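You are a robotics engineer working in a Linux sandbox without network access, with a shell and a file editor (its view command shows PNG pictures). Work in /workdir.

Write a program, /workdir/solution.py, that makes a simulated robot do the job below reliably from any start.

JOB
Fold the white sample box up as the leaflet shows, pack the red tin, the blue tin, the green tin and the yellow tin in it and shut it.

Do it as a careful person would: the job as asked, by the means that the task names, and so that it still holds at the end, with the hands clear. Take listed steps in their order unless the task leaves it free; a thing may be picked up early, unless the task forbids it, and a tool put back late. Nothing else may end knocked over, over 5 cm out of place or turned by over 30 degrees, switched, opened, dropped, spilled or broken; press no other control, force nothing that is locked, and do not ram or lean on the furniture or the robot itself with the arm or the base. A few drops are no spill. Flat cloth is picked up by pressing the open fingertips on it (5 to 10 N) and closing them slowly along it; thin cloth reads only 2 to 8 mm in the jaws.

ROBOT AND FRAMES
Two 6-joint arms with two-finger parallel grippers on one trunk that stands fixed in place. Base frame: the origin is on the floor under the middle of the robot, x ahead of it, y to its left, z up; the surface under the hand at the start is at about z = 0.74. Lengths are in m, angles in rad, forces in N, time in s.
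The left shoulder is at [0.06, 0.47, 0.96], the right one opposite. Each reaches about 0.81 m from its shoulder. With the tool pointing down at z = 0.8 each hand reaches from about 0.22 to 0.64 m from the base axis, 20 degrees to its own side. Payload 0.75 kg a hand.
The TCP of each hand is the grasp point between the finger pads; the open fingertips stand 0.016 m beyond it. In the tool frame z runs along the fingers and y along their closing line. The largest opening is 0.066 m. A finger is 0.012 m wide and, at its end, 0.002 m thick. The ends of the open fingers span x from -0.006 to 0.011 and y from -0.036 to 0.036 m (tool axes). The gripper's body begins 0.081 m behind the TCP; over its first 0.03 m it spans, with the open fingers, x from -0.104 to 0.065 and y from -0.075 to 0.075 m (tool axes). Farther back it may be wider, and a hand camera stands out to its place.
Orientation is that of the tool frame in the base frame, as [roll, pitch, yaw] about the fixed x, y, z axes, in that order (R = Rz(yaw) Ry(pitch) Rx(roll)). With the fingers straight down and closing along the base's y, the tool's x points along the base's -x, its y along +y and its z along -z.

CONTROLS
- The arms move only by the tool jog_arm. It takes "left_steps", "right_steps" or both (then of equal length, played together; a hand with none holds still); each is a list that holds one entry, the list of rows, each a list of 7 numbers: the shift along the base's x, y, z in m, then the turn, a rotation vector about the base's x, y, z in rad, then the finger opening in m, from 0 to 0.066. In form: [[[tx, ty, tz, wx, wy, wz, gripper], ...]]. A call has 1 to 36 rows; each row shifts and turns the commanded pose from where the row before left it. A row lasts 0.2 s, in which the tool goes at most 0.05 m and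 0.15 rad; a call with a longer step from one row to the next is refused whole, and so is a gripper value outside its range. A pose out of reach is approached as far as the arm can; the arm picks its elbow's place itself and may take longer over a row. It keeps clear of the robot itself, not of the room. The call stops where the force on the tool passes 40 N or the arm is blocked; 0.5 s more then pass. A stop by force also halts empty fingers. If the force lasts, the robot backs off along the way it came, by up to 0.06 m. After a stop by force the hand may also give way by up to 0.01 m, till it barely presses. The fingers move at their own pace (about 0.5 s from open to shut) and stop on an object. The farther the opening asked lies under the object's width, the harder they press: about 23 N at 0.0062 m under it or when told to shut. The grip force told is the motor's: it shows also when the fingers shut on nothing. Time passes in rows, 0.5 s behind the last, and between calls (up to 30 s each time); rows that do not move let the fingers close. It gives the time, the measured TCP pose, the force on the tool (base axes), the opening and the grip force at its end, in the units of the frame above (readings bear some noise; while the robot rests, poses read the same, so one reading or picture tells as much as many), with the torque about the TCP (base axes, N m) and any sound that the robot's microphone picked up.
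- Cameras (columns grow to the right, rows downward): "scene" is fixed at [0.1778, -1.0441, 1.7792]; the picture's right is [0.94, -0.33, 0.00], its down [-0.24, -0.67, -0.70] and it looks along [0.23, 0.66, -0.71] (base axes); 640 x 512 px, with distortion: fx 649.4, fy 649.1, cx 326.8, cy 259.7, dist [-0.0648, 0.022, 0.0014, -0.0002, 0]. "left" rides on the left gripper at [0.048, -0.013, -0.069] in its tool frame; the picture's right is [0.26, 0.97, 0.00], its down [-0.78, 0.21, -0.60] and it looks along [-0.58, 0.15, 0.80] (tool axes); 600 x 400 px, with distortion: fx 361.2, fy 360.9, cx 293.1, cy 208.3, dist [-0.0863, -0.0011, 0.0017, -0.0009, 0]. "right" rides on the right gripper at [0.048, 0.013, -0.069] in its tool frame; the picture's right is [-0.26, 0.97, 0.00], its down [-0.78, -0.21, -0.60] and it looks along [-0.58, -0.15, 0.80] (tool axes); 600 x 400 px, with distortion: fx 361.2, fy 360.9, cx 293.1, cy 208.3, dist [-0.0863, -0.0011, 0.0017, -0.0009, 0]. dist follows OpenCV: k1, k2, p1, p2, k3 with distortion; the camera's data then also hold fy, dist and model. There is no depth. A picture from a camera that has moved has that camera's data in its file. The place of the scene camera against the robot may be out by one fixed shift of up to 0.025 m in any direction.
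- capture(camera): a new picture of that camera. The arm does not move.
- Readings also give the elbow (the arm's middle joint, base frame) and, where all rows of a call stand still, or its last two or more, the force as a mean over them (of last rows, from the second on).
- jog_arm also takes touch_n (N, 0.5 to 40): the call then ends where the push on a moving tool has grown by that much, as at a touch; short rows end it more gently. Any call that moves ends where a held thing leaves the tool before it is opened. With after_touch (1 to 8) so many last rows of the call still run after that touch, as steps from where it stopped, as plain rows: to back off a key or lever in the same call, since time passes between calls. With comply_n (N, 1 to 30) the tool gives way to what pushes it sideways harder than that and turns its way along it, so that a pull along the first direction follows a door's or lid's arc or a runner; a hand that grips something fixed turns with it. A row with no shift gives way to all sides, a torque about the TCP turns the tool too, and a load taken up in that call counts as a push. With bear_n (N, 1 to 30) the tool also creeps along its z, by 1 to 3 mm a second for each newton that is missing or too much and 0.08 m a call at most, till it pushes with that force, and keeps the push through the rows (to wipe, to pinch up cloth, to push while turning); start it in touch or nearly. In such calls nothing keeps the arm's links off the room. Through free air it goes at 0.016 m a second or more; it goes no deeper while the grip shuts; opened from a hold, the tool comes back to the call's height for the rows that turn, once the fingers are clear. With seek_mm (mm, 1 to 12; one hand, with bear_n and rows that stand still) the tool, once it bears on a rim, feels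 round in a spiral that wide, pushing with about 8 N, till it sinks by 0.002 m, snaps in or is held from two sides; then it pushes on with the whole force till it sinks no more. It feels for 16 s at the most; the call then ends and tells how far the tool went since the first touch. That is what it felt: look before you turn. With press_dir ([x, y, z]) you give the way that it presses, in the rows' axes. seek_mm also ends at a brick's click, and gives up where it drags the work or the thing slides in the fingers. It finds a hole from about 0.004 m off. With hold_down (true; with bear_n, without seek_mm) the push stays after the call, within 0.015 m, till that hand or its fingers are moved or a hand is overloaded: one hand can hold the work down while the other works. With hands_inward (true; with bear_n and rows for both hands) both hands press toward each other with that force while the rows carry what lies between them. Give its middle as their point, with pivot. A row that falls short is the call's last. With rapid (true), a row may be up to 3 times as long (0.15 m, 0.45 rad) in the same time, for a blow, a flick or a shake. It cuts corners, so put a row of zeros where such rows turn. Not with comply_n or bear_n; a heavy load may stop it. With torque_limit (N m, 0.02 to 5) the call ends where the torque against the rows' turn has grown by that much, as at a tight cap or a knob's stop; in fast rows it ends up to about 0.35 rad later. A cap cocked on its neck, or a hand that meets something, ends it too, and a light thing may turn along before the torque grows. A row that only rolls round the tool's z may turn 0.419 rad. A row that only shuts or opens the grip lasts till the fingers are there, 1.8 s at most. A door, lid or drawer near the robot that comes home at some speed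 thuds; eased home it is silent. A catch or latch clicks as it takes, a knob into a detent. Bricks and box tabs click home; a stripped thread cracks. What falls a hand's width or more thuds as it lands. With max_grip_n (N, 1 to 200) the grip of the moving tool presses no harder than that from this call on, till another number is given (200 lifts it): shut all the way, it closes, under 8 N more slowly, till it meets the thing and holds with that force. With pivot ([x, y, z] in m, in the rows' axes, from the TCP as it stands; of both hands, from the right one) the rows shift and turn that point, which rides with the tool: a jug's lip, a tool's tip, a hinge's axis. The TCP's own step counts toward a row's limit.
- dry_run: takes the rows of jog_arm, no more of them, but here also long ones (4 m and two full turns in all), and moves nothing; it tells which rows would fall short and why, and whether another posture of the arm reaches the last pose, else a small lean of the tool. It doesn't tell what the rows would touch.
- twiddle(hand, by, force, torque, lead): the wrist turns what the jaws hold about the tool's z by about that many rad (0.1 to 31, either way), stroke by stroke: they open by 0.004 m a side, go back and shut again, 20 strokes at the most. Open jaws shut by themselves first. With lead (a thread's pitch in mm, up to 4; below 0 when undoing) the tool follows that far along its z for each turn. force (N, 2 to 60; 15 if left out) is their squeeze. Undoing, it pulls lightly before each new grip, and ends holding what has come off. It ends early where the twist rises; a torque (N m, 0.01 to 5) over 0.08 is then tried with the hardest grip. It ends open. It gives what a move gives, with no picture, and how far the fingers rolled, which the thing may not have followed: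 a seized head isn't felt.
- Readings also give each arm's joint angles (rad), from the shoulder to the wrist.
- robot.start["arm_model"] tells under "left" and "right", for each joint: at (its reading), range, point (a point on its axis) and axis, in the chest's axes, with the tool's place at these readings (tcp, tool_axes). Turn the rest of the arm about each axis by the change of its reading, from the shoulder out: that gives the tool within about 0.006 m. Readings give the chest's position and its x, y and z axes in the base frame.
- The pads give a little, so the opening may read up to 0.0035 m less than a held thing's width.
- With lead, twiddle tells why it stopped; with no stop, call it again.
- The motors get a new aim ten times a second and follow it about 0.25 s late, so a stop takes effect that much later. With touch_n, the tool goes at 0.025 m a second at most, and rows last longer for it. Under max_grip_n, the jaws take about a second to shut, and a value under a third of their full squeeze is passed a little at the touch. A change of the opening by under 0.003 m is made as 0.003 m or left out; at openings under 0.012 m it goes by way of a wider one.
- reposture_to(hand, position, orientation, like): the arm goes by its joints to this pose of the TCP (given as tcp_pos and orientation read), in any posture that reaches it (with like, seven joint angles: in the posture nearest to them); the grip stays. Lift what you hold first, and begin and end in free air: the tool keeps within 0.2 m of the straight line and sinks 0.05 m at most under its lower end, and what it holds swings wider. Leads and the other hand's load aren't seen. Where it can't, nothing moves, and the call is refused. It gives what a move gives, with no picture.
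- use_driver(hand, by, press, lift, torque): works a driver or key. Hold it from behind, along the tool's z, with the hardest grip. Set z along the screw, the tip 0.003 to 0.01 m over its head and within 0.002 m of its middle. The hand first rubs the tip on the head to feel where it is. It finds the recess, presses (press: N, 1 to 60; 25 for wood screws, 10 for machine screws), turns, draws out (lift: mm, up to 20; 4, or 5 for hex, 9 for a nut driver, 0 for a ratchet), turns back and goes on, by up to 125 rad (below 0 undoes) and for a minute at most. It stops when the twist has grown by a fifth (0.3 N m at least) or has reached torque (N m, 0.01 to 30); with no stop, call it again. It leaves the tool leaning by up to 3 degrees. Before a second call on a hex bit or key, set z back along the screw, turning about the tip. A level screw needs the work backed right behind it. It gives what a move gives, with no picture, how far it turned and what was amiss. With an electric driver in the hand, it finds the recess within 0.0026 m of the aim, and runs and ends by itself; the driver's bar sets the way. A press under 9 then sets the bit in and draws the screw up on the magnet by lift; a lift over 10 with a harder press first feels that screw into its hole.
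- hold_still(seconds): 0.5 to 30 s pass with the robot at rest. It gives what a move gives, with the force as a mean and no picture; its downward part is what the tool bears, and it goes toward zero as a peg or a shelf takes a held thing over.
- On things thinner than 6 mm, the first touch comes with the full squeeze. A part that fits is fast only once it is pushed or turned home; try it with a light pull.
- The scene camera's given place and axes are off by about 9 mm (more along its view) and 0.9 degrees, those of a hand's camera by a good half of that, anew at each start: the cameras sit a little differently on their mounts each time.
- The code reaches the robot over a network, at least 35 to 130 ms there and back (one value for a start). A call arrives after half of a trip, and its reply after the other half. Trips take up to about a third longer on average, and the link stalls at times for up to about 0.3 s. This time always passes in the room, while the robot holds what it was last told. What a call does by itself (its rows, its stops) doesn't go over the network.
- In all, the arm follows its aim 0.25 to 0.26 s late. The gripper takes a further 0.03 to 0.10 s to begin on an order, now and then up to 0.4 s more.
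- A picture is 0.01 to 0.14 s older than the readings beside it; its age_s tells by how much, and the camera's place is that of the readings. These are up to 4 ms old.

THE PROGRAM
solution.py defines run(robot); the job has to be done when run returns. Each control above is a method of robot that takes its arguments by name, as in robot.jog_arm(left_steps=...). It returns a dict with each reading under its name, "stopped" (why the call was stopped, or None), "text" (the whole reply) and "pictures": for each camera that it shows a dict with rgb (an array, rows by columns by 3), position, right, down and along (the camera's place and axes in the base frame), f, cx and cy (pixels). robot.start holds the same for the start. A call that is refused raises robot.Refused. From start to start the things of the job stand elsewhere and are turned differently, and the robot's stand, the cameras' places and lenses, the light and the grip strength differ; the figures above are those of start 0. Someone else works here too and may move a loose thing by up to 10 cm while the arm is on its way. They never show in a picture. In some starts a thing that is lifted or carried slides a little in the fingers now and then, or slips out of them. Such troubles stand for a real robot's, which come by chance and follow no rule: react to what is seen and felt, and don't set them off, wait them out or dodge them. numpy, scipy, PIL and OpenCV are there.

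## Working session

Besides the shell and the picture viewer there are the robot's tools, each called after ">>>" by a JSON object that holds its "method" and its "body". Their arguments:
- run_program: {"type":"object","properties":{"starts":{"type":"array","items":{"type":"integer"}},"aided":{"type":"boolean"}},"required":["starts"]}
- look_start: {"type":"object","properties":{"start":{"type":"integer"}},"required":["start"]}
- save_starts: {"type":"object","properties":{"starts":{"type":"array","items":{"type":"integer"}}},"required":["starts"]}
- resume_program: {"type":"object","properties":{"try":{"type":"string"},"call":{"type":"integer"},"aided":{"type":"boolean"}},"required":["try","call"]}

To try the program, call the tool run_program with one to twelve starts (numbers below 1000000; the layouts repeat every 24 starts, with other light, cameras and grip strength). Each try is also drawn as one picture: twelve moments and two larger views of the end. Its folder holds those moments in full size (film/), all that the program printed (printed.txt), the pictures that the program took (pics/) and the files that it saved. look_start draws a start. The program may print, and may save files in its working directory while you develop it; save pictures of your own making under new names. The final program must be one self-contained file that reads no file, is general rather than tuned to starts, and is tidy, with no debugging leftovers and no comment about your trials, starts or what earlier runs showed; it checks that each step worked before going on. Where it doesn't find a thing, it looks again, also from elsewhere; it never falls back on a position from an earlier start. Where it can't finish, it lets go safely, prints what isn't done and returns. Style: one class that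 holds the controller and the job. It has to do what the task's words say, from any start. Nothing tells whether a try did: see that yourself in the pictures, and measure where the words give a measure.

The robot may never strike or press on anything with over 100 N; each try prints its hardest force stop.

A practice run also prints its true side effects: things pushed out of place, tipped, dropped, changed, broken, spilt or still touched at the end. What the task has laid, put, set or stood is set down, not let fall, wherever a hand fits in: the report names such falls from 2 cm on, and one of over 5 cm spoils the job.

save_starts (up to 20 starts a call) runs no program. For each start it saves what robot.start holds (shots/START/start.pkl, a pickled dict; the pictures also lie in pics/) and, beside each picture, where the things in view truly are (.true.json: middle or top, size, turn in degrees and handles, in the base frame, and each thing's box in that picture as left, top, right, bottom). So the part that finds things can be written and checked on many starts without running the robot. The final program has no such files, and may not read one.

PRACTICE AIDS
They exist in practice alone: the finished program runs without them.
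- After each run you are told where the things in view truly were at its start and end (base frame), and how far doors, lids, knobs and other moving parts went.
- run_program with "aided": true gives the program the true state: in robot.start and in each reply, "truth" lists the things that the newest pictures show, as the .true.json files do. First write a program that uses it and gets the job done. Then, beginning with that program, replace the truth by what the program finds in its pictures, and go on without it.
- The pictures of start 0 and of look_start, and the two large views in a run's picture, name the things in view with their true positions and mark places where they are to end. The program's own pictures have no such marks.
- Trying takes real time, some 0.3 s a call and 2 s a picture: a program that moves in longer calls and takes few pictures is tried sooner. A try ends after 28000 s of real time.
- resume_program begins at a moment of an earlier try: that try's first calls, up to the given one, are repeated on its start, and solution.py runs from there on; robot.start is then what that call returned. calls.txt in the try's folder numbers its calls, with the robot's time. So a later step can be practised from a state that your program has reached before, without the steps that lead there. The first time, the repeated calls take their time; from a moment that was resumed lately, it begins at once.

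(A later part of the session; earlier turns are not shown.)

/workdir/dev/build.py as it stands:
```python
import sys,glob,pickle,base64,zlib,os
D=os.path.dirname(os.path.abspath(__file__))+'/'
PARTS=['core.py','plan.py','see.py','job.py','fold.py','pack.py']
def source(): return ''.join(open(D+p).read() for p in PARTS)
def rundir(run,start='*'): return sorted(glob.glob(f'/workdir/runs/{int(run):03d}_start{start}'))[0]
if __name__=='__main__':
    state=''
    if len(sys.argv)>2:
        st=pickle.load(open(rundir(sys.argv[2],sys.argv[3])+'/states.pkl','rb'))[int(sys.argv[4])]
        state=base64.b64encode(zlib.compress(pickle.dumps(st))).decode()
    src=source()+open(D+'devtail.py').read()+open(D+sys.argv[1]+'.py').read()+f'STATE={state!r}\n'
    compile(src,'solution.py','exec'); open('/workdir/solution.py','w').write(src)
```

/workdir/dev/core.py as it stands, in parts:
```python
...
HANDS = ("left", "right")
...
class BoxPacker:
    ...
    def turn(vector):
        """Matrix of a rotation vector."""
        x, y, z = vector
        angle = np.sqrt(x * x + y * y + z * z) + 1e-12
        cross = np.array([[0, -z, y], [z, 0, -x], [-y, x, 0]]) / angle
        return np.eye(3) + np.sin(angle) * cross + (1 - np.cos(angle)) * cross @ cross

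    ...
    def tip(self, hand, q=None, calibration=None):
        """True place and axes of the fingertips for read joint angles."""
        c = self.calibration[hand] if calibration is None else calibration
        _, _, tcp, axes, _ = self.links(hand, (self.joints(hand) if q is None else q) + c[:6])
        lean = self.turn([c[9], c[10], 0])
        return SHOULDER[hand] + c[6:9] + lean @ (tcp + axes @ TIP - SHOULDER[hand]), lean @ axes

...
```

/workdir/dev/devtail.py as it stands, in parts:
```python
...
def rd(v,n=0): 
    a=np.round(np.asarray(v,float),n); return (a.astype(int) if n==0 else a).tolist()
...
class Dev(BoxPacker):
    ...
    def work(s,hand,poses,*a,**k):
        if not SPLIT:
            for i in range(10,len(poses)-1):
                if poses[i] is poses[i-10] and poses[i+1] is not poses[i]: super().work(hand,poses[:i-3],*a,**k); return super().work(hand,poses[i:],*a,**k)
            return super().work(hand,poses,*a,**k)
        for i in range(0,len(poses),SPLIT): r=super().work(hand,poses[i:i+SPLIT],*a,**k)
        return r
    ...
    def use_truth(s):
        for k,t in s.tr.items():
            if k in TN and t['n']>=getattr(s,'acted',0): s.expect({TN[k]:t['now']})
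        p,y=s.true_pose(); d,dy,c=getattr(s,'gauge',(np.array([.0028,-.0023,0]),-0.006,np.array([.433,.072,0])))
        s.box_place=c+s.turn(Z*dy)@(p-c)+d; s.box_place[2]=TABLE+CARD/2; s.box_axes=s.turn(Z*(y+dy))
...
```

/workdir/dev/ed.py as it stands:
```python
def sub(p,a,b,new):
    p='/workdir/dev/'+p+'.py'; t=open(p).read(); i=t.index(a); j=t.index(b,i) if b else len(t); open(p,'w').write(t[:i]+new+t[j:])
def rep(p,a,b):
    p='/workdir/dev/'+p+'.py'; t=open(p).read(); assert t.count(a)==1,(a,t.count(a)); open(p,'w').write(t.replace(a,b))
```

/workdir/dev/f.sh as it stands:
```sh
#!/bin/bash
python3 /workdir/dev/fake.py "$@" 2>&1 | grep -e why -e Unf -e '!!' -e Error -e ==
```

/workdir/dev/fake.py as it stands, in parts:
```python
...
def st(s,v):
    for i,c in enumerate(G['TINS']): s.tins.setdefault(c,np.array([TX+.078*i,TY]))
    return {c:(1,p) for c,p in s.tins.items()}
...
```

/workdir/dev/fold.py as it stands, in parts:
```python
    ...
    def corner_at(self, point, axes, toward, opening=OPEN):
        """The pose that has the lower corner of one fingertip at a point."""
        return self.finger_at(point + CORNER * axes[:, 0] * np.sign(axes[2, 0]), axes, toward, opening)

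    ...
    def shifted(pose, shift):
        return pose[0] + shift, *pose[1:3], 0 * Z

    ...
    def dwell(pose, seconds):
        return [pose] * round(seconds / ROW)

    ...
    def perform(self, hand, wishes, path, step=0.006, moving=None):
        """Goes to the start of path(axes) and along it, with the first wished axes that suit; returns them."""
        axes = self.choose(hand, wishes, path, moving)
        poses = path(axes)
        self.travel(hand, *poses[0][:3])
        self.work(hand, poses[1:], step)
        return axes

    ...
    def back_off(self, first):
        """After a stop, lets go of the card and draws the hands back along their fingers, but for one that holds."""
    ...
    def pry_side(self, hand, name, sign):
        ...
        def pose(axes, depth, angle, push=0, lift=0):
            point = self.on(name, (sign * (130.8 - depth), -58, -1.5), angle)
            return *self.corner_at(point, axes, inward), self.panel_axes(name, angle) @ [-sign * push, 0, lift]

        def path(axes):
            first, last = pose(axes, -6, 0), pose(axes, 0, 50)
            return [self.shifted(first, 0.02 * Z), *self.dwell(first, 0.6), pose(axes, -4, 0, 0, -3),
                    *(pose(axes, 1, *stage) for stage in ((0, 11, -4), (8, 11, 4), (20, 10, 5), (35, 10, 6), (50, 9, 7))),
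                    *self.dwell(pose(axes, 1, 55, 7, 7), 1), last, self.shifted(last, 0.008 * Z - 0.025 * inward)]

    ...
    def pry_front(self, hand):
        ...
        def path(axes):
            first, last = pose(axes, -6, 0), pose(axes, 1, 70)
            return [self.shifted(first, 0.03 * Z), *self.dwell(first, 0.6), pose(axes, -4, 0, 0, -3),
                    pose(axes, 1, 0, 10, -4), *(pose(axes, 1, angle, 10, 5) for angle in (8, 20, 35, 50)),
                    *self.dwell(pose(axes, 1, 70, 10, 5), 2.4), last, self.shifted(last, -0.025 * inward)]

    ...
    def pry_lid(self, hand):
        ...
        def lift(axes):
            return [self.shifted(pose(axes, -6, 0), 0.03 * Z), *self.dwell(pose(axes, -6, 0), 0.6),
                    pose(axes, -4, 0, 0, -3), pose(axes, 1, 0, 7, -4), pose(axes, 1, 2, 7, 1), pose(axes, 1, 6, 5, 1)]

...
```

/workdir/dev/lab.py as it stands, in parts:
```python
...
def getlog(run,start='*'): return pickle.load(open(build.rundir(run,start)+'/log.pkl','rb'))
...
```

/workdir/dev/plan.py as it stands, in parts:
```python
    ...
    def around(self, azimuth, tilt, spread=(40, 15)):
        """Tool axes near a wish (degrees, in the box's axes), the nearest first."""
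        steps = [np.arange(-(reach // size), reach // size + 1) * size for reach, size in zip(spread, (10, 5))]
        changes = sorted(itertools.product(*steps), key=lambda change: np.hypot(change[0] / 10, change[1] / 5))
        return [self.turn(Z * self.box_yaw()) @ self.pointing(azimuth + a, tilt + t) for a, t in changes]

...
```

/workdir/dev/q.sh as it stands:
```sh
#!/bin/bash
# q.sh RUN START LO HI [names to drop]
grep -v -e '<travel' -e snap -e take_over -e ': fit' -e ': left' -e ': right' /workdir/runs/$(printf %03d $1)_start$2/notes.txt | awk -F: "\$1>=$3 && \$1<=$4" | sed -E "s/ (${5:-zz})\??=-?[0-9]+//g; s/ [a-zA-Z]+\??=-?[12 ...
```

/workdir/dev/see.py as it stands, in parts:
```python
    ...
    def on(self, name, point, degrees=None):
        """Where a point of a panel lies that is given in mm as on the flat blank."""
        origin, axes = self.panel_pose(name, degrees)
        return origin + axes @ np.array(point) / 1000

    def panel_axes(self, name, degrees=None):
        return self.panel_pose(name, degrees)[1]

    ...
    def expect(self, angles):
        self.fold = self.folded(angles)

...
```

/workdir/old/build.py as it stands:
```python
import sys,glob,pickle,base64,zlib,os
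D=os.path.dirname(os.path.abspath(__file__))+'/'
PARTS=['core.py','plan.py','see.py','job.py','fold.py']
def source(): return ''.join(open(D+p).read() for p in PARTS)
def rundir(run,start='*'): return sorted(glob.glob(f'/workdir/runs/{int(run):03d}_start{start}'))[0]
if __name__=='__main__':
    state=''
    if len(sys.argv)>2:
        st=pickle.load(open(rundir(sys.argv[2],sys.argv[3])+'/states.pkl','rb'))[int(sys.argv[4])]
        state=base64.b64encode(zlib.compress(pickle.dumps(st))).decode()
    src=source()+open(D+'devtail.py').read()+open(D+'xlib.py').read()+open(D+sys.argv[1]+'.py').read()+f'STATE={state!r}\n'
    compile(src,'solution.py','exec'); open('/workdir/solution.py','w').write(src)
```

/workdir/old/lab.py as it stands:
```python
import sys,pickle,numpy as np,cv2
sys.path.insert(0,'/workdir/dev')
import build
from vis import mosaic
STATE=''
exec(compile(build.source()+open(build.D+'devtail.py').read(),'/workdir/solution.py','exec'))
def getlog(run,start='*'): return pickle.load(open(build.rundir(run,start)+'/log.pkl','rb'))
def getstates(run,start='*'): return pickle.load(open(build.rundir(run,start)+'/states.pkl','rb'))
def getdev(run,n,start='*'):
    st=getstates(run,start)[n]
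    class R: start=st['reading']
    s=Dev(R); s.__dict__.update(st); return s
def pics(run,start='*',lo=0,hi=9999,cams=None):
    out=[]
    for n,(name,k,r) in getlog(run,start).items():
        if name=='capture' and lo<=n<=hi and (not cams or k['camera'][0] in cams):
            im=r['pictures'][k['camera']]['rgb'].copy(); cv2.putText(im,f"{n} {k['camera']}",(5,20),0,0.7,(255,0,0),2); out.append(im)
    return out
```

```bash
cd /workdir
cat > dev/xb.py <<'E'
def trial(s,name,sign,down,push,tilt,lean,step=0.003):
    hand='right'; s.acted=0; s.use_truth(); s.expect({name:0})
    inward=-sign*s.box_axes[:,0]
    def pose(axes,depth,angle,push=0,lift=0):
        point=s.on(name,(sign*(130.8-depth),-45,-1.5),angle)
        return *s.corner_at(point,axes,inward),s.panel_axes(name,angle)@[-sign*push,0,lift]
    def path(axes):
        first=pose(axes,-6,0)
        return [s.shifted(first,0.02*Z),*s.dwell(first,0.6),pose(axes,-4,0,0,-down),pose(axes,1,0,push,-down)]
    L=s.turn(s.box_axes[:,1]*np.radians(lean*sign))
    try: axes=s.perform(hand,[L@a for a in s.around(90,tilt,(0,0))],path,0.003)
    except Hemmed: print(down,push,tilt,lean,'hemmed'); return
    T=lambda:s.tr[name.split()[1]+' side']
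    p0=s.tip(hand)[0]; out=[f"e{rd((p0-s.tip(hand,s.goal[hand])[0])*1000,1)} a{T()['now']:.1f}"]
    def log(): out.append(f"z{(s.tip(hand)[0]-p0)[2]*1000:.1f}/{39.3*np.sin(np.radians(T()['now'])):.1f}{'' if T()['n']==s.n else '?'}")
    for st in((2,push,0),(5,push,2),(8,push,3.5),(11,push,4.5),(14,push,5)):
        s.work(hand,[pose(axes,1,*st)],step); log()
        if T()['now']>13: break
    s.work(hand,s.dwell(pose(axes,1,*st),1)); log()
    s.work(hand,[pose(axes,0,st[0]),s.shifted(pose(axes,-12,0),0.02*Z)])
    print(down,push,tilt,lean,*out,f"rest {T()['now']:.1f}",rd(np.array(s.tr['white sample box']['centre'][:2])*1000))
def exp(s):
    global MAXSTOP; MAXSTOP=8
    for v in((4,11,40,6),(10,11,40,6),(4,11,40,0),(4,11,40,15),(4,11,40,28),(4,11,20,6),(4,11,5,6),(4,11,55,6),(4,11,20,28),(4,11,5,40),(4,16,40,6)):
        try: trial(s,'side left',-1,*v)
        except Stopped: s.back_off('right'); s.effort=dict.fromkeys(HANDS,1.0)
E
python3 dev/build.py xb 51 1 102; python3 - <<'E'
import sys; sys.path.insert(0,'/workdir/dev')
from lab import *
for st,n in(('10',259),('20',339),('6',291),('11',359),('4',271),('3',263),('8',263),('9',275),('2',551),('1',100)):
    r=getlog(51,st)[n][2]; print(st,r['right_gripper_force'],r['left_gripper_force'],end='; ')
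print([(n,getlog(51,'1')[n][0]) for n in range(100,104)])
E
cat dev/fake.py | head -50
```

```text
10 18.4 16.5; 20 20.2 24.5; 6 24.7 25.8; 11 24.7 19.6; 4 30.0 25.8; 3 24.2 20.2; 8 7.9 23.9; 9 20.3 23.8; 2 24.5 24.7; 1 0.2 26.0; [(100, 'jog_arm'), (101, 'jog_arm'), (102, 'capture'), (103, 'jog_arm')]
"""dry test of an experiment with an ideal robot (no pictures)"""
import sys,pickle,numpy as np
from scipy.spatial.transform import Rotation as Ro
G={}; exec(compile(open('/workdir/solution.py').read(),'/workdir/solution.py','exec'),G)
class Fake:
    class Refused(Exception): pass
    def __init__(s): s.start={} if G['STATE'] else pickle.load(open('/workdir/shots/%s/start.pkl'%(sys.argv[1:] or ['7'])[0],'rb')); s.t=0
    def reply(s):
        r={'stopped':None,'text':'','time_s':s.t}; s.d.clicks=2
        for h in G['HANDS']:
            _,_,p,A,_=s.d.links(h,s.d.goal[h]); r[h+'_tcp_pos']=p; r[h+'_orientation']=Ro.from_matrix(A).as_euler('xyz'); r[h+'_grip_width']=s.d.grip[h]; r[h+'_joint angles']=[0]*7
            r[h+'_mean force']=r[h+'_wrist_torque']=r[h+'_wrist_force']=[0,0,0]
            if s.d.joint_room(s.d.goal[h])<0: print('   !! joint room',h,s.d.goal[h])
            g=s.d.room_gap(s.d.hand_points(s.d.tip(h,s.d.goal[h]),0)[1])
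            if g<0.003: print('   !! room',h,round(g,4),s.d.n,G['rd'](s.d.inbox(s.d.tip(h,s.d.goal[h])[0])))
        gap=s.d.arm_gap(s.d.goal,s.d.grip)
        if gap<0.004: print('   !! arm gap',round(gap,3),s.d.n)
        return r
    def jog_arm(s,**k): s.t+=0.6+0.2*len((k.get('left_steps') or k.get('right_steps'))[0]); return s.reply()
    def reposture_to(s,**k): return s.reply()
    def dry_run(s,**k): return {'text':''}
    def hold_still(s,**k): return s.reply()
    def capture(s,camera): return {'stopped':None,'pictures':PICS}
PICS=pickle.load(open('/workdir/shots/7/start.pkl','rb'))['pictures']
f=Fake(); d=G['Dev'](f); f.d=d
if not G['STATE']:
    import json,glob
    K=(sys.argv[1:] or ['7'])[0]
    B=[t for fn in glob.glob(f'/workdir/shots/{K}/pics/*.true.json') for t in (lambda j:j if isinstance(j,list) else j.get('things',j))(json.load(open(fn))) if t['name']=='white sample box'][0]
    def sight(v):
        if d.box_place[0]==0: d.box_place=np.r_[B['centre'][:2],.7415]; d.box_axes=d.turn([0,0,np.radians(B['yaw'])])
        return True
    def cloth(s,views):
        y={'2':60,'5':-80,'11':70,'15':40,'16':180,'20':100,'22':60}.get(K)
        s.cl=getattr(s,'cl',0)+1
        if y is None or s.cl>1: return np.zeros((0,3)),np.zeros(0)
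        return np.array([s.at(x,y,3) for x in(120,125,130,152)]),np.array([-.01,-.005,0,.022])
    G['Dev'].find_cloth=cloth
    G['Dev'].sight_blank=lambda s,v,t:sight(v); G['Dev'].calibrate=lambda s,v:[1]
G['Dev'].recognise=lambda *a,**k:True
TY=float((sys.argv[2:] or [-.24])[0]); TX=float((sys.argv[3:] or [.4])[0])
def st(s,v):
    for i,c in enumerate(G['TINS']): s.tins.setdefault(c,np.array([TX+.078*i,TY]))
    return {c:(1,p) for c,p in s.tins.items()}
G['Dev'].sight_tins=st; G['Dev'].has_tin=lambda s:True
if G['STATE'] and d.tr and getattr(d,'cheat',True): d.use_truth()
G['Dev'].use_truth=lambda *a,**k:None
try: G['exp'](d)
finally: print('==',getattr(d,'marks',''),d.n,round(f.t))
```

```bash
cd /workdir; python3 dev/fake.py 2>&1 | cut -c1-110 | head -20
```

```text
4 11 40 6 e[-0.0, 0.0, 0.0] a0.0 z1.3/0.0? z3.3/0.0? z5.3/0.0? z7.3/0.0? z9.3/0.0? z9.3/0.0? rest 0.0 [407, -9
10 11 40 6 e[-0.0, 0.0, 0.0] a0.0 z1.3/0.0? z3.3/0.0? z5.3/0.0? z7.3/0.0? z9.3/0.0? z9.3/0.0? rest 0.0 [407, -
4 11 40 0 e[-0.0, -0.0, 0.0] a0.0 z1.3/0.0? z3.3/0.0? z5.3/0.0? z7.3/0.0? z9.3/0.0? z9.3/0.0? rest 0.0 [407, -
4 11 40 15 e[-0.0, 0.0, 0.0] a0.0 z1.3/0.0? z3.3/0.0? z5.3/0.0? z7.3/0.0? z9.3/0.0? z9.3/0.0? rest 0.0 [407, -
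  why (joints, room, card, arm): [114, 38, 44, -10, 6, 27, 7, 43, 49] at [0, 5, 0, 1, 0, 0, 0, 5, 0]
  why (joints, room, card, arm): [115, 38, 43, -9, 7, 136, 6, 32, 49] at [0, 5, 0, 1, 0, 1, 1, 5, 0]
4 11 40 28 hemmed
4 11 20 6 e[-0.0, -0.0, 0.0] a0.0 z1.3/0.0? z3.3/0.0? z5.3/0.0? z7.3/0.0? z9.3/0.0? z9.3/0.0? rest 0.0 [407, -
4 11 5 6 e[-0.0, -0.0, 0.0] a0.0 z1.3/0.0? z3.3/0.0? z5.3/0.0? z7.3/0.0? z9.3/0.0? z9.3/0.0? rest 0.0 [407, -9
4 11 55 6 e[-0.0, -0.0, 0.0] a0.0 z1.3/0.0? z3.3/0.0? z5.3/0.0? z7.3/0.0? z9.3/0.0? z9.3/0.0? rest 0.0 [407, -
  why (joints, room, card, arm): [106, 39, 55, 89, -2, 127, -1, 69, 43] at [0, 5, 0, 1, 5, 1, 0, 5, 5]
  why (joints, room, card, arm): [107, 39, 53, 84, -3, 29, 0, 68, 43] at [0, 5, 0, 1, 5, 0, 0, 5, 5]
4 11 20 28 hemmed
  why (joints, room, card, arm): [97, 34, 64, 102, 23, 135, -20, 85, 35] at [0, 5, 0, 5, 5, 1, 0, 5, 5]
  why (joints, room, card, arm): [97, 34, 62, 101, 22, 26, -19, 85, 35] at [0, 5, 0, 5, 5, 0, 0, 5, 5]
4 11 5 40 hemmed
4 16 40 6 e[-0.0, 0.0, 0.0] a0.0 z1.3/0.0? z3.3/0.0? z5.3/0.0? z7.3/0.0? z9.3/0.0? z9.3/0.0? rest 0.0 [407, -9
==  0@0 1@32 2@34 3@94 178 142
```

>>> {"method": "resume_program", "body": {"try": "051_start1", "call": 102, "aided": true}}

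```text
start 1: the program ran to its end; ended at 412 s after 76 calls; force stops 0; side effects: sample box is still touched; picture: runs/052_start1/film.png
truly, at the start (base frame, m): white sample box middle [0.413, -0.017, 0.741], turned 22.0 degrees; red tin middle [0.554, -0.224, 0.754], turned 93.0 degrees; white sample box inside top [0.412, -0.015, 0.743], turned 22.0 degrees; blue tin middle [0.478, -0.244, 0.754], turned 102.0 degrees; green tin middle [0.403, -0.264, 0.754], turned 111.0 degrees; yellow tin middle [0.328, -0.284, 0.754], turned 120.0 degrees; white sample box back wall middle [0.375, 0.077, 0.741], turned to -0.0 degrees (shut 90.0, open 0.0); white sample box left back ear middle [0.273, 0.036, 0.741], turned to 0.0 degrees (shut 90.0, open 0.0); white sample box lid middle [0.34, 0.167, 0.741], turned to -0.0 degrees (shut 90.0, open 0.0); white sample box left side middle [0.31, -0.058, 0.741], turned to 0.0 degrees (shut 90.0, open 0.0); white sample box left lid wing middle [0.244, 0.131, 0.741], turned to 0.0 degrees (shut 90.0, open 0.0); white sample box right back ear middle [0.479, 0.118, 0.741], turned to 0.0 degrees (shut 90.0, open 0.0); white sample box right side middle [0.516, 0.024, 0.741], turned to 0.0 degrees (shut 90.0, open 0.0); white sample box right lid wing middle [0.433, 0.207, 0.741], turned to 0.0 degrees (shut 90.0, open 0.0); green cloth middle [0.46, -0.464, 0.758], its own corners [[0.438, -0.356, 0.741], [0.443, -0.473, 0.745], [0.451, -0.629, 0.741], [0.55, -0.395, 0.741]], 38% lying open; white sample box front wall middle [0.45, -0.111, 0.741], turned to -0.0 degrees (shut 90.0, open 0.0)
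truly, at the end (base frame, m): white sample box middle [0.414, -0.009, 0.741], turned 2.0 degrees; red tin middle [0.554, -0.224, 0.754], turned 93.0 degrees; white sample box inside top [0.414, -0.007, 0.743], turned 2.0 degrees; blue tin middle [0.478, -0.244, 0.754], turned 102.0 degrees; green tin middle [0.403, -0.264, 0.754], turned 111.0 degrees; yellow tin middle [0.328, -0.284, 0.754], turned 120.0 degrees; white sample box left side middle [0.303, -0.012, 0.742], turned to 0.9 degrees (shut 90.0, open 0.0); white sample box left front ear middle [0.307, -0.115, 0.742], turned to 0.0 degrees (shut 90.0, open 0.0); white sample box front wall middle [0.417, -0.11, 0.742], turned to 0.1 degrees (shut 90.0, open 0.0); white sample box wall top middle [0.418, -0.133, 0.742], turned to -0.0 degrees (shut 90.0, open 0.0); white sample box inner wall middle [0.419, -0.155, 0.742], turned to 0.0 degrees (shut 90.0, open 0.0); white sample box right side middle [0.525, -0.005, 0.742], turned to 0.0 degrees (shut 90.0, open 0.0); white sample box back wall middle [0.411, 0.093, 0.741], turned to 0.0 degrees (shut 90.0, open 0.0); white sample box right front ear middle [0.528, -0.108, 0.742], turned to 0.0 degrees (shut 90.0, open 0.0); white sample box left back ear middle [0.3, 0.088, 0.742], turned to 0.0 degrees (shut 90.0, open 0.0); white sample box right back ear middle [0.522, 0.095, 0.742], turned to 0.0 degrees (shut 90.0, open 0.0)
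truly, parts that move: white sample box back wall turns from 90 (shut) to 0 (open) degrees: -0 at the start, -0 to -0 on the way, 0 at the end; white sample box left back ear turns from 90 (shut) to 0 (open) degrees: 0 at the start, 0 to 0 on the way, 0 at the end; white sample box lid turns from 90 (shut) to 0 (open) degrees: -0 at the start, -0 to -0 on the way, 0 at the end; white sample box left side turns from 90 (shut) to 0 (open) degrees: 0 at the start, 0 to 10.8 on the way, 0.9 at the end; white sample box left lid wing turns from 90 (shut) to 0 (open) degrees: 0 at the start, 0 to 0.1 on the way, 0.1 at the end; white sample box right back ear turns from 90 (shut) to 0 (open) degrees: 0 at the start, 0 to 0 on the way, 0 at the end; white sample box right side turns from 90 (shut) to 0 (open) degrees: 0 at the start, 0 to 0 on the way, 0 at the end; white sample box right lid wing turns from 90 (shut) to 0 (open) degrees: 0 at the start, 0 to 0.1 on the way, 0.1 at the end
4 11 40 6 e[-1.3, -1.2, -0.2] a0.0 z0.5/0.3 z2.1/1.9 z2.6/2.1 z4.0/3.6 z5.5/5.4 z6.4/6.1 rest 0.6 [409, -9]
10 11 40 6 e[-1.6, -0.8, -0.6] a0.6 z0.5/0.5 z0.9/0.7 z3.4/2.9 z5.6/5.3 z6.4/5.9 z6.7/6.2 rest 0.7 [409, -9]
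4 11 40 0 e[-1.2, 1.2, 1.7] a0.2 z0.7/0.5 z1.3/1.4 z2.0/1.9 z11.7/0.5 z16.6/0.5 z17.0/0.5 rest 0.7 [409, -9]
4 11 40 15 e[-1.3, 1.0, 0.8] a0.6 z0.3/0.4 z1.0/0.5 z1.6/1.3 z4.3/4.0 z6.0/5.9 z6.5/6.3 rest 0.8 [410, -9]
  why (joints, room, card, arm): [114, 38, 45, -11, 6, 27, 9, 43, 48] at [0, 5, 0, 1, 0, 5, 0, 5, 0]
  why (joints, room, card, arm): [115, 38, 44, -9, 7, 136, 6, 32, 48] at [0, 5, 0, 1, 0, 1, 1, 5, 0]
4 11 40 28 hemmed
4 11 20 6 e[-1.3, -1.2, -0.6] a0.8 z0.4/0.7 z0.9/0.9 z1.5/1.7 z1.8/2.0 z3.2/3.4 z4.1/4.1 rest 1.0 [411, -9]
4 11 5 6 e[-1.3, -1.4, -0.8] a0.8 z0.5/0.8 z1.0/1.2 z1.5/1.8 z1.9/2.1 z4.4/4.7 z4.9/5.3 rest 0.3 [411, -9]
4 11 55 6 e[-1.1, -0.3, -0.4] a0.3 z0.1/0.2 z1.9/2.1 z3.2/3.4 z6.1/5.9 z7.2/7.0 z7.5/7.4 rest 0.3 [411, -9]
  why (joints, room, card, arm): [106, 39, 56, 91, -2, 128, 2, 69, 41] at [0, 5, 0, 1, 5, 1, 0, 5, 5]
  why (joints, room, card, arm): [107, 39, 54, 86, -2, 28, 3, 68, 41] at [0, 5, 0, 1, 5, 0, 0, 5, 5]
4 11 20 28 hemmed
  why (joints, room, card, arm): [97, 33, 64, 103, 23, 136, -17, 85, 31] at [0, 5, 0, 5, 5, 1, 0, 5, 5]
  why (joints, room, card, arm): [98, 34, 62, 101, 23, 26, -16, 85, 31] at [0, 5, 0, 5, 5, 0, 0, 5, 5]
4 11 5 40 hemmed
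4 16 40 6 e[-0.5, -1.0, -0.3] a0.3 z0.9/0.2 z1.0/0.5 z2.2/1.5 z3.7/3.1 z5.2/4.5 z5.6/4.9 rest 0.9 [414, -9]
 0@0 1@32 2@34 3@94
178  box [414, -9, 741] y2 t0 
== end @178 t=412
```

```bash
cd /workdir; python3 - <<'E'
t=open('/workdir/dev/xb.py').read()
t=t.replace("for st in((2,push,0),(5,push,2),(8,push,3.5),(11,push,4.5),(14,push,5)):","for st in((8,push,4),(14,push,5),(18,push,5.5),(22,push,6),(26,push,6.5),(32,push,7),(40,push,7)):")
t=t.replace("if T()['now']>13: break","if T()['now']>24 or T()['now']<2: break")
t=t.replace("s.work(hand,[pose(axes,0,st[0]),s.shifted(pose(axes,-12,0),0.02*Z)])","s.work(hand,[pose(axes,0,st[0]),s.shifted(pose(axes,-12,0),0.03*Z)])")
t=t.replace("*1000))\ndef exp","*1000))\n    return T()['now']>5\ndef exp")
t=t[:t.index('    for v in(')]+'''    for name,sign,V in(('side left',-1,((4,11,40,6),(4,11,40,15),(10,11,55,12),(4,11,10,15),(4,15,40,12),(4,19,40,12))),('side right',1,((4,11,40,6),(10,11,45,14),(4,15,45,12),(4,19,45,12)))):
      for v in V:
        try:
            if trial(s,name,sign,*v): break
        except Stopped: s.back_off('right'); s.effort=dict.fromkeys(HANDS,1.0)
'''
open('/workdir/dev/xb.py','w').write(t)
E
python3 dev/build.py xb 51 1 102; dev/f.sh
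```

```text
  why (joints, room, card, arm): [126, 32, 46, 31, 24, -7, 8, 14, 41] at [0, 5, 0, 1, 0, 1, 1, 5, 0]
  why (joints, room, card, arm): [127, 31, 46, 31, 25, 169, -32, 0, 41] at [0, 5, 0, 1, 0, 0, 1, 5, 0]
  why (joints, room, card, arm): [144, 5, 37, 109, 46, 87, -7, 34, 41] at [5, 1, 1, 5, 5, 5, 1, 5, 5]
  why (joints, room, card, arm): [144, 6, 38, 108, 46, 75, -10, 16, 41] at [5, 1, 1, 5, 5, 0, 1, 5, 5]
  why (joints, room, card, arm): [144, 7, 39, 108, 44, 85, -5, 32, 39] at [5, 1, 1, 5, 5, 5, 1, 5, 5]
  why (joints, room, card, arm): [144, 7, 41, 108, 43, 78, -9, 14, 39] at [5, 1, 1, 5, 5, 0, 1, 5, 5]
  why (joints, room, card, arm): [144, 7, 39, 108, 44, 85, -5, 32, 39] at [5, 1, 1, 5, 5, 5, 1, 5, 5]
  why (joints, room, card, arm): [144, 7, 41, 108, 43, 78, -9, 14, 39] at [5, 1, 1, 5, 5, 0, 1, 5, 5]
==  0@0 1@32 2@34 3@94 133 87
```

>>> {"method": "resume_program", "body": {"try": "051_start1", "call": 102, "aided": true}}

```text
start 1: the program ran to its end; ended at 305 s after 20 calls; force stops 0; side effects: sample box is still touched; picture: runs/053_start1/film.png
truly, at the start (base frame, m): white sample box middle [0.413, -0.017, 0.741], turned 22.0 degrees; red tin middle [0.554, -0.224, 0.754], turned 93.0 degrees; white sample box inside top [0.412, -0.015, 0.743], turned 22.0 degrees; blue tin middle [0.478, -0.244, 0.754], turned 102.0 degrees; green tin middle [0.403, -0.264, 0.754], turned 111.0 degrees; yellow tin middle [0.328, -0.284, 0.754], turned 120.0 degrees; white sample box back wall middle [0.375, 0.077, 0.741], turned to -0.0 degrees (shut 90.0, open 0.0); white sample box left back ear middle [0.273, 0.036, 0.741], turned to 0.0 degrees (shut 90.0, open 0.0); white sample box lid middle [0.34, 0.167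, 0.741], turned to -0.0 degrees (shut 90.0, open 0.0); white sample box left side middle [0.31, -0.058, 0.741], turned to 0.0 degrees (shut 90.0, open 0.0); white sample box left lid wing middle [0.244, 0.131, 0.741], turned to 0.0 degrees (shut 90.0, open 0.0); white sample box right back ear middle [0.479, 0.118, 0.741], turned to 0.0 degrees (shut 90.0, open 0.0); white sample box right side middle [0.516, 0.024, 0.741], turned to 0.0 degrees (shut 90.0, open 0.0); white sample box right lid wing middle [0.433, 0.207, 0.741], turned to 0.0 degrees (shut 90.0, open 0.0); green cloth middle [0.46, -0.464, 0.758], its own corners [[0.438, -0.356, 0.741], [0.443, -0.473, 0.745], [0.451, -0.629, 0.741], [0.55, -0.395, 0.741]], 38% lying open; white sample box front wall middle [0.45, -0.111, 0.741], turned to -0.0 degrees (shut 90.0, open 0.0)
truly, at the end (base frame, m): white sample box middle [0.408, -0.01, 0.741], turned 2.0 degrees; red tin middle [0.554, -0.224, 0.754], turned 93.0 degrees; white sample box inside top [0.408, -0.009, 0.743], turned 2.0 degrees; blue tin middle [0.478, -0.244, 0.754], turned 102.0 degrees; green tin middle [0.403, -0.264, 0.754], turned 111.0 degrees; yellow tin middle [0.328, -0.284, 0.754], turned 120.0 degrees; white sample box right side middle [0.519, -0.006, 0.745], turned to 9.0 degrees (shut 90.0, open 0.0); white sample box front wall middle [0.412, -0.112, 0.742], turned to 0.0 degrees (shut 90.0, open 0.0); white sample box right front ear middle [0.523, -0.108, 0.745], turned to 0.0 degrees (shut 90.0, open 0.0); white sample box wall top middle [0.413, -0.134, 0.742], turned to -0.0 degrees (shut 90.0, open 0.0); white sample box left side middle [0.297, -0.015, 0.744], turned to 8.2 degrees (shut 90.0, open 0.0);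 white sample box inner wall middle [0.414, -0.157, 0.742], turned to 0.0 degrees (shut 90.0, open 0.0); white sample box back wall middle [0.404, 0.091, 0.741], turned to 0.0 degrees (shut 90.0, open 0.0); white sample box left front ear middle [0.301, -0.117, 0.744], turned to 0.0 degrees (shut 90.0, open 0.0); white sample box right back ear middle [0.514, 0.095, 0.745], turned to 0.0 degrees (shut 90.0, open 0.0); white sample box left back ear middle [0.293, 0.086, 0.744], turned to 0.0 degrees (shut 90.0, open 0.0)
truly, parts that move: white sample box back wall turns from 90 (shut) to 0 (open) degrees: -0 at the start, -0 to -0 on the way, 0 at the end; white sample box left back ear turns from 90 (shut) to 0 (open) degrees: 0 at the start, 0 to 0 on the way, 0 at the end; white sample box lid turns from 90 (shut) to 0 (open) degrees: -0 at the start, -0 to -0 on the way, -0 at the end; white sample box left side turns from 90 (shut) to 0 (open) degrees: 0 at the start, 0 to 26.5 on the way, 8.2 at the end; white sample box left lid wing turns from 90 (shut) to 0 (open) degrees: 0 at the start, 0 to 0 on the way, 0 at the end; white sample box right back ear turns from 90 (shut) to 0 (open) degrees: 0 at the start, 0 to 0 on the way, 0 at the end; white sample box right side turns from 90 (shut) to 0 (open) degrees: 0 at the start, 0 to 27.2 on the way, 9 at the end; white sample box right lid wing turns from 90 (shut) to 0 (open) degrees: 0 at the start, 0 to 0 on the way, 0 at the end
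4 11 40 6 e[-1.3, -0.8, -0.4] a-0.0 z3.7/3.4 z5.3/5.1 z8.2/7.8 z9.5/8.9 z10.1/9.7 z12.2/11.8 z15.1/14.9 z17.5/17.5 rest 8.2 [408, -10]
4 11 40 6 e[-1.7, -0.4, -1.1] a-0.0 z6.1/5.9 z10.7/10.5 z12.9/12.9 z15.8/15.7 z17.7/17.5 z18.1/18.0 rest 9.0 [408, -10]
 0@0 1@32 2@34 3@94
122  box [408, -10, 741] y2 t0 sL=8 sR=9
== end @122 t=305
```

```bash
cd /workdir; python3 - <<'E'
import sys; sys.path.insert(0,'dev')
from ed import *
rep('fold',"""                    *(pose(axes, 1, *stage) for stage in ((0, 11, -4), (8, 11, 4), (20, 10, 5), (35, 10, 6), (50, 9, 7))),
""","""                    *self.dwell(pose(axes, 1, 0, 11, -4), 1.2), *self.dwell(pose(axes, 1, 8, 11, 4), 0.8),
                    *(pose(axes, 1, *stage) for stage in ((20, 11, 5.5), (35, 10, 6.5), (50, 9, 7))),
""")
rep('fold',"(sign * (130.8 - depth), -58, -1.5)","(sign * (130.8 - depth), -48, -1.5)")
rep('fold',"""                    pose(axes, 1, 0, 10, -4), *(pose(axes, 1, angle, 10, 5) for angle in (8, 20, 35, 50)),
""","""                    *self.dwell(pose(axes, 1, 0, 10, -4), 1.2), *self.dwell(pose(axes, 1, 8, 10, 4), 0.8),
                    *(pose(axes, 1, angle, 10, 5) for angle in (20, 35, 50)),
""")
rep('fold',"""                    pose(axes, -4, 0, 0, -3), pose(axes, 1, 0, 7, -4), pose(axes, 1, 2, 7, 1), pose(axes, 1, 6, 5, 1)]""",
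"""                    pose(axes, -4, 0, 0, -3), *self.dwell(pose(axes, 1, 0, 7, -4), 1), pose(axes, 1, 2, 7, 1),
                    pose(axes, 1, 6, 5, 1)]""")
E
grep 'STEP 1[12]' runs/051_start{10,20}/notes.txt
f(){ dev/q.sh 51 $1 $2 $3 'beL|beR|wL|wR|lid|back|flap' 250 | sed -E 's/ l\[[^]]*\] e\[[^]]*\] g0 F[0-9]+//; s/, 74.\]/]/' | cut -c1-140; echo; }; f 10 259 300; f 8 263 273; f 6 291 303; f 11 360 364; f 20 342 353; f 9 276 290; grep -h -i click runs/051_start{8,6,11,9,3,4}/printed.txt
```

```text
runs/051_start10/notes.txt:227: STEP 11 fold_front 993 63
runs/051_start20/notes.txt:303: STEP 11 fold_front 2247 92
259: r[1, -75, 10] e[1, 4, 3] g14 F19 box [407, -12] y0 sL=90 feL=90 front=89 sR=90 rim=73 inner=98 feR=90 <lock_front
260: r[1, -75, 10] e[1, 3, 3] g13 F6 box [407, -12] y0 sL=90 feL=90 front=89 sR=90 rim=71 inner=103 feR=90 <lock_front
261: r[0, -75, 2] e[0, 3, -1] g14 F15 box [407, -12] y0 sL=90 feL=90 front=89 sR=90 rim=71 inner=103 feR=90 <lock_front
262: r[0, -75, 2] e[0, 3, -1] g14 F21 box [407, -12] y0 sL=90 feL=90 front=89 sR=90 rim=71 inner=103 feR=90 <lock_front
263: r[0, -80, 5] e[0, -2, -2] g30 F23 box [407, -12] y0 sL=90 feL=90 front=89 sR=90 rim=71 inner=98 feR=90 <lock_front
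264: r[0, -80, 55] e[0, -2, -2] g30 F8 box [407, -12] y0 sL=90 feL=87 front=51 sR=90 rim=56 inner=59 feR=87 <lift_off
268: refit 2   332/541 d[0, -1] -0.2 feR=90/87 feL=90/87 *front=89/51 *inner=268/165
268: refit 2   417/453 d[0, -1] -0.3 feR=90/87 feL=90/87 *inner=160/165
270: r[4, -65, 44] e[4, 13, 37] g28 F39 box [407, -12] y0 sL=90 feL=95 front=91 sR=90 rim=56 inner=59 feR=95 <roll_front
271: r[5, -65, 41] e[5, 13, 34] g26 F17 box [408, -10] y0 sL=90 feL=90 front=91 sR=90 rim=56 inner=59 feR=91 <roll_front
274: r[5, -69, 89] e[0, -2, -2] g37 F9 box [409, 7] y0 sL=90 feL=87 front=52 sR=90 rim=56 inner=59 feR=87 <back_off
278: refit 2   417/452 d[0, -1] -0.1 feR=90/87 feL=90/87 *inner=162/167
278: refit 2   415/446 d[0, -1] -0.0 feR=90/87 feL=90/87 *front=60/52
280: box [407, 9] y0 sL=90 feL=87 front=52 sR=90 rim=56 inner=59 feR=87 <lift_off
282: refit 1   326/374 d[0, 0] -0.1 front=59/52
286: r[-14, -34, 61] e[-1, 0, -1] g0 F9 box [398, -5] y0 sL=90 feL=87 front=50 sR=90 rim=56 inner=59 feR=87 <slide_blank
289: refit 1   343/390 d[0, 0] -0.1 inner=165/177
291: box [398, -5] y0 sL=90 feL=87 front=50 sR=90 rim?=56 inner=59 feR=87 <hold
292: box [399, -6] y0 sL=90 feL=87 front=50 sR=90 rim?=56 inner=59 feR=87 <hold
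294: refit 1   254/264 d[1, -1] -0.2 front=58/50 inner=166/170
296: r[2, -65, 47] e[2, 13, 40] g32 F12 box [401, -7] y0 sL=90 feL=98 front=91 sR=89 rim=56 inner=59 feR=98 <roll_front
299: r[2, -83, 92] e[0, -1, -1] g44 F18 box [401, 15] y0 sL=90 feL=86 front=52 sR=89 rim=56 inner=59 feR=86 <back_off

263: r[1, -76, 10] e[1, 2, 3] g11 F9 box [401, -11] y3 sL=90 front=90 sR=90 feL=90 rim=70 inner=106 feR=90 <roll_front
264: r[1, -77, 10] e[1, 1, 3] g8 F12 box [401, -11] y3 sL=90 front=90 sR=90 feL=90 rim=70 inner=110 feR=90 <lock_front
265: r[1, -77, 10] e[1, 1, 3] g9 F18 box [401, -11] y3 sL=90 front=90 sR=90 feL=90 rim=71 inner=109 feR=90 <lock_front
266: r[0, -78, 2] e[0, 1, -1] g9 F14 box [401, -11] y3 sL=90 front=90 sR=90 feL=90 rim=80 inner=100 feR=90 <lock_front
267: r[0, -78, 2] e[0, 1, -1] g9 F21 box [401, -11] y3 sL=90 front=90 sR=90 feL=90 rim=80 inner=100 feR=90 <lock_front
268: r[0, -84, 4] e[0, -6, -3] g30 F8 box [401, -11] y3 sL=90 front=89 sR=90 feL=90 rim=80 inner=99 feR=90 <lock_front
269: r[1, -81, 57] e[1, -3, 0] g30 F8 box [401, -11] y3 sL=90 front=89 sR=90 feL=90 rim=80 inner=99 feR=90 <lift_off
273: refit 2   457/555 d[1, 1] -0.1 
273: refit 2   390/428 d[0, 1] -0.1 *front=77/89 *inner=208/268
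273: STEP 12 fold_back 1160 80

291: r[2, -77, 10] e[2, 2, 3] g8 F22 box [402, -7] y2 sL=90 feL=90 front=90 rim=70 sR=90 inner=110 feR=90 <lock_front
292: r[2, -77, 10] e[2, 2, 3] g8 F10 box [402, -7] y2 sL=90 feL=90 front=90 rim=70 sR=90 inner=110 feR=90 <lock_front
293: r[2, -77, 10] e[2, 2, 7] g8 F18 box [402, -7] y2 sL=90 feL=90 front=90 rim=71 sR=90 inner=109 feR=90 <lock_front
294: r[2, -77, 9] e[2, 1, 6] g8 F27 box [402, -7] y2 sL=90 feL=90 front=90 rim=73 sR=90 inner=107 feR=90 <lock_front
295: r[1, -80, 3] e[1, -2, -4] g24 F10 box [402, -7] y2 sL=90 feL=90 front=90 rim=75 sR=90 inner=104 feR=90 <lock_front
298: r[0, -80, 52] e[-1, -1, -2] g35 F9 box [403, -4] y2 sL=90 feL=90 front=89 rim=76 sR=90 inner=102 feR=90 <back_off
302: refit 2   352/670 d[-2, 0] -0.1 feR=86/90 feL=85/90 *front=47/89 *inner=70/268
302: refit 2   367/409 d[-2, 0] -0.1 feR=86/90 feL=85/90 *front=72/89 *inner=180/268

360: r[1, -77, 8] e[1, 1, 1] g9 F7 box [396, -7] y1 sL=90 feL=90 front=90 rim=75 inner=105 sR=90 feR=90 <lock_front
361: r[0, -77, 3] e[0, 1, 0] g9 F16 box [396, -7] y1 sL=90 feL=90 front=90 rim=81 inner=100 sR=90 feR=90 <lock_front
362: r[0, -77, 2] e[0, 1, -1] g9 F26 box [396, -7] y1 sL=90 feL=90 front=90 rim=81 inner=100 sR=90 feR=90 <lock_front
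363: r[1, -84, 3] e[1, -6, -4] g24 F3 box [397, -8] y1 sL=90 feL=90 front=89 rim=81 inner=98 sR=90 feR=90 <lock_front

342: r[1, -72, 2] e[1, 6, -1] g20 F18 box [397, -9] y1 sL=90 feL=89 front=88 rim=83 inner=82 sR=90 feR=89 <lock_front
343: r[1, -77, 5] e[1, 1, -2] g30 F16 box [397, -9] y0 sL=90 feL=89 front=88 rim=83 inner=81 sR=90 feR=89 <lock_front
344: r[4, -79, 58] e[4, 0, 1] g30 F7 box [397, -9] y0 sL=90 feL=87 front=51 rim=53 inner=47 sR=90 feR=87 <lift_off
348: refit 2   335/551 d[0, 0] -0.1 feR=90/87 feL=90/87 *front=89/51 *inner=268/150
348: refit 2   358/381 d[0, 0] -0.1 feR=90/87 feL=90/87 *front=54/51
350: r[6, -61, 45] e[6, 18, 38] g27 F33 box [397, -9] y1 sL=90 feL=89 front=86 rim=80 inner=37 sR=92 feR=102 <roll_front
351: r[5, -60, 42] e[5, 18, 35] g25 F5 box [397, -9] y1 sL=90 feL=89 front=87 rim=79 inner=39 sR=92 feR=102 <roll_front

276: r[-1, -77, 9] e[-1, 2, 2] g8 F18 box [403, -13] y0 feL=90 sL=90 front=90 rim=71 inner=109 feR=90 sR=90 <lock_front
277: r[-1, -77, 9] e[-1, 2, 6] g8 F19 box [403, -13] y0 feL=90 sL=90 front=90 rim=72 inner=108 feR=90 sR=90 <lock_front
278: r[-1, -76, 7] e[-1, 2, 4] g8 F27 box [403, -13] y0 feL=90 sL=90 front=90 rim=80 inner=101 feR=90 sR=90 <lock_front
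279: r[-1, -85, 3] e[-1, -6, -4] g30 F10 box [403, -12] y0 feL=90 sL=90 front=89 rim=80 inner=99 feR=90 sR=90 <lock_front
280: r[0, -83, 54] e[0, -4, -3] g30 F8 box [403, -12] y0 feL=90 sL=90 front=89 rim=80 inner=99 feR=90 sR=90 <lift_off
284: refit 2   388/495 d[1, 1] 0.1 
284: refit 2   305/335 d[0, -2] 0.1 *front=72/89 *inner=196/268
284: STEP 12 fold_back 1188 87
286: box [401, -11] y0 feL=90 sL=90 front=89 rim=80 inner=99 feR?=90 sR=90 <lift_off
289: refit 1   268/344 d[1, 1] 0.2 
289: refit 1  ['rim'] 237/258 d[1, -2] 0.1 front=75/89 inner=207/268

266 heard click, click
305 heard click, click
361 heard click, click
278 heard click, click
265 heard click, click
273 heard click, click
```

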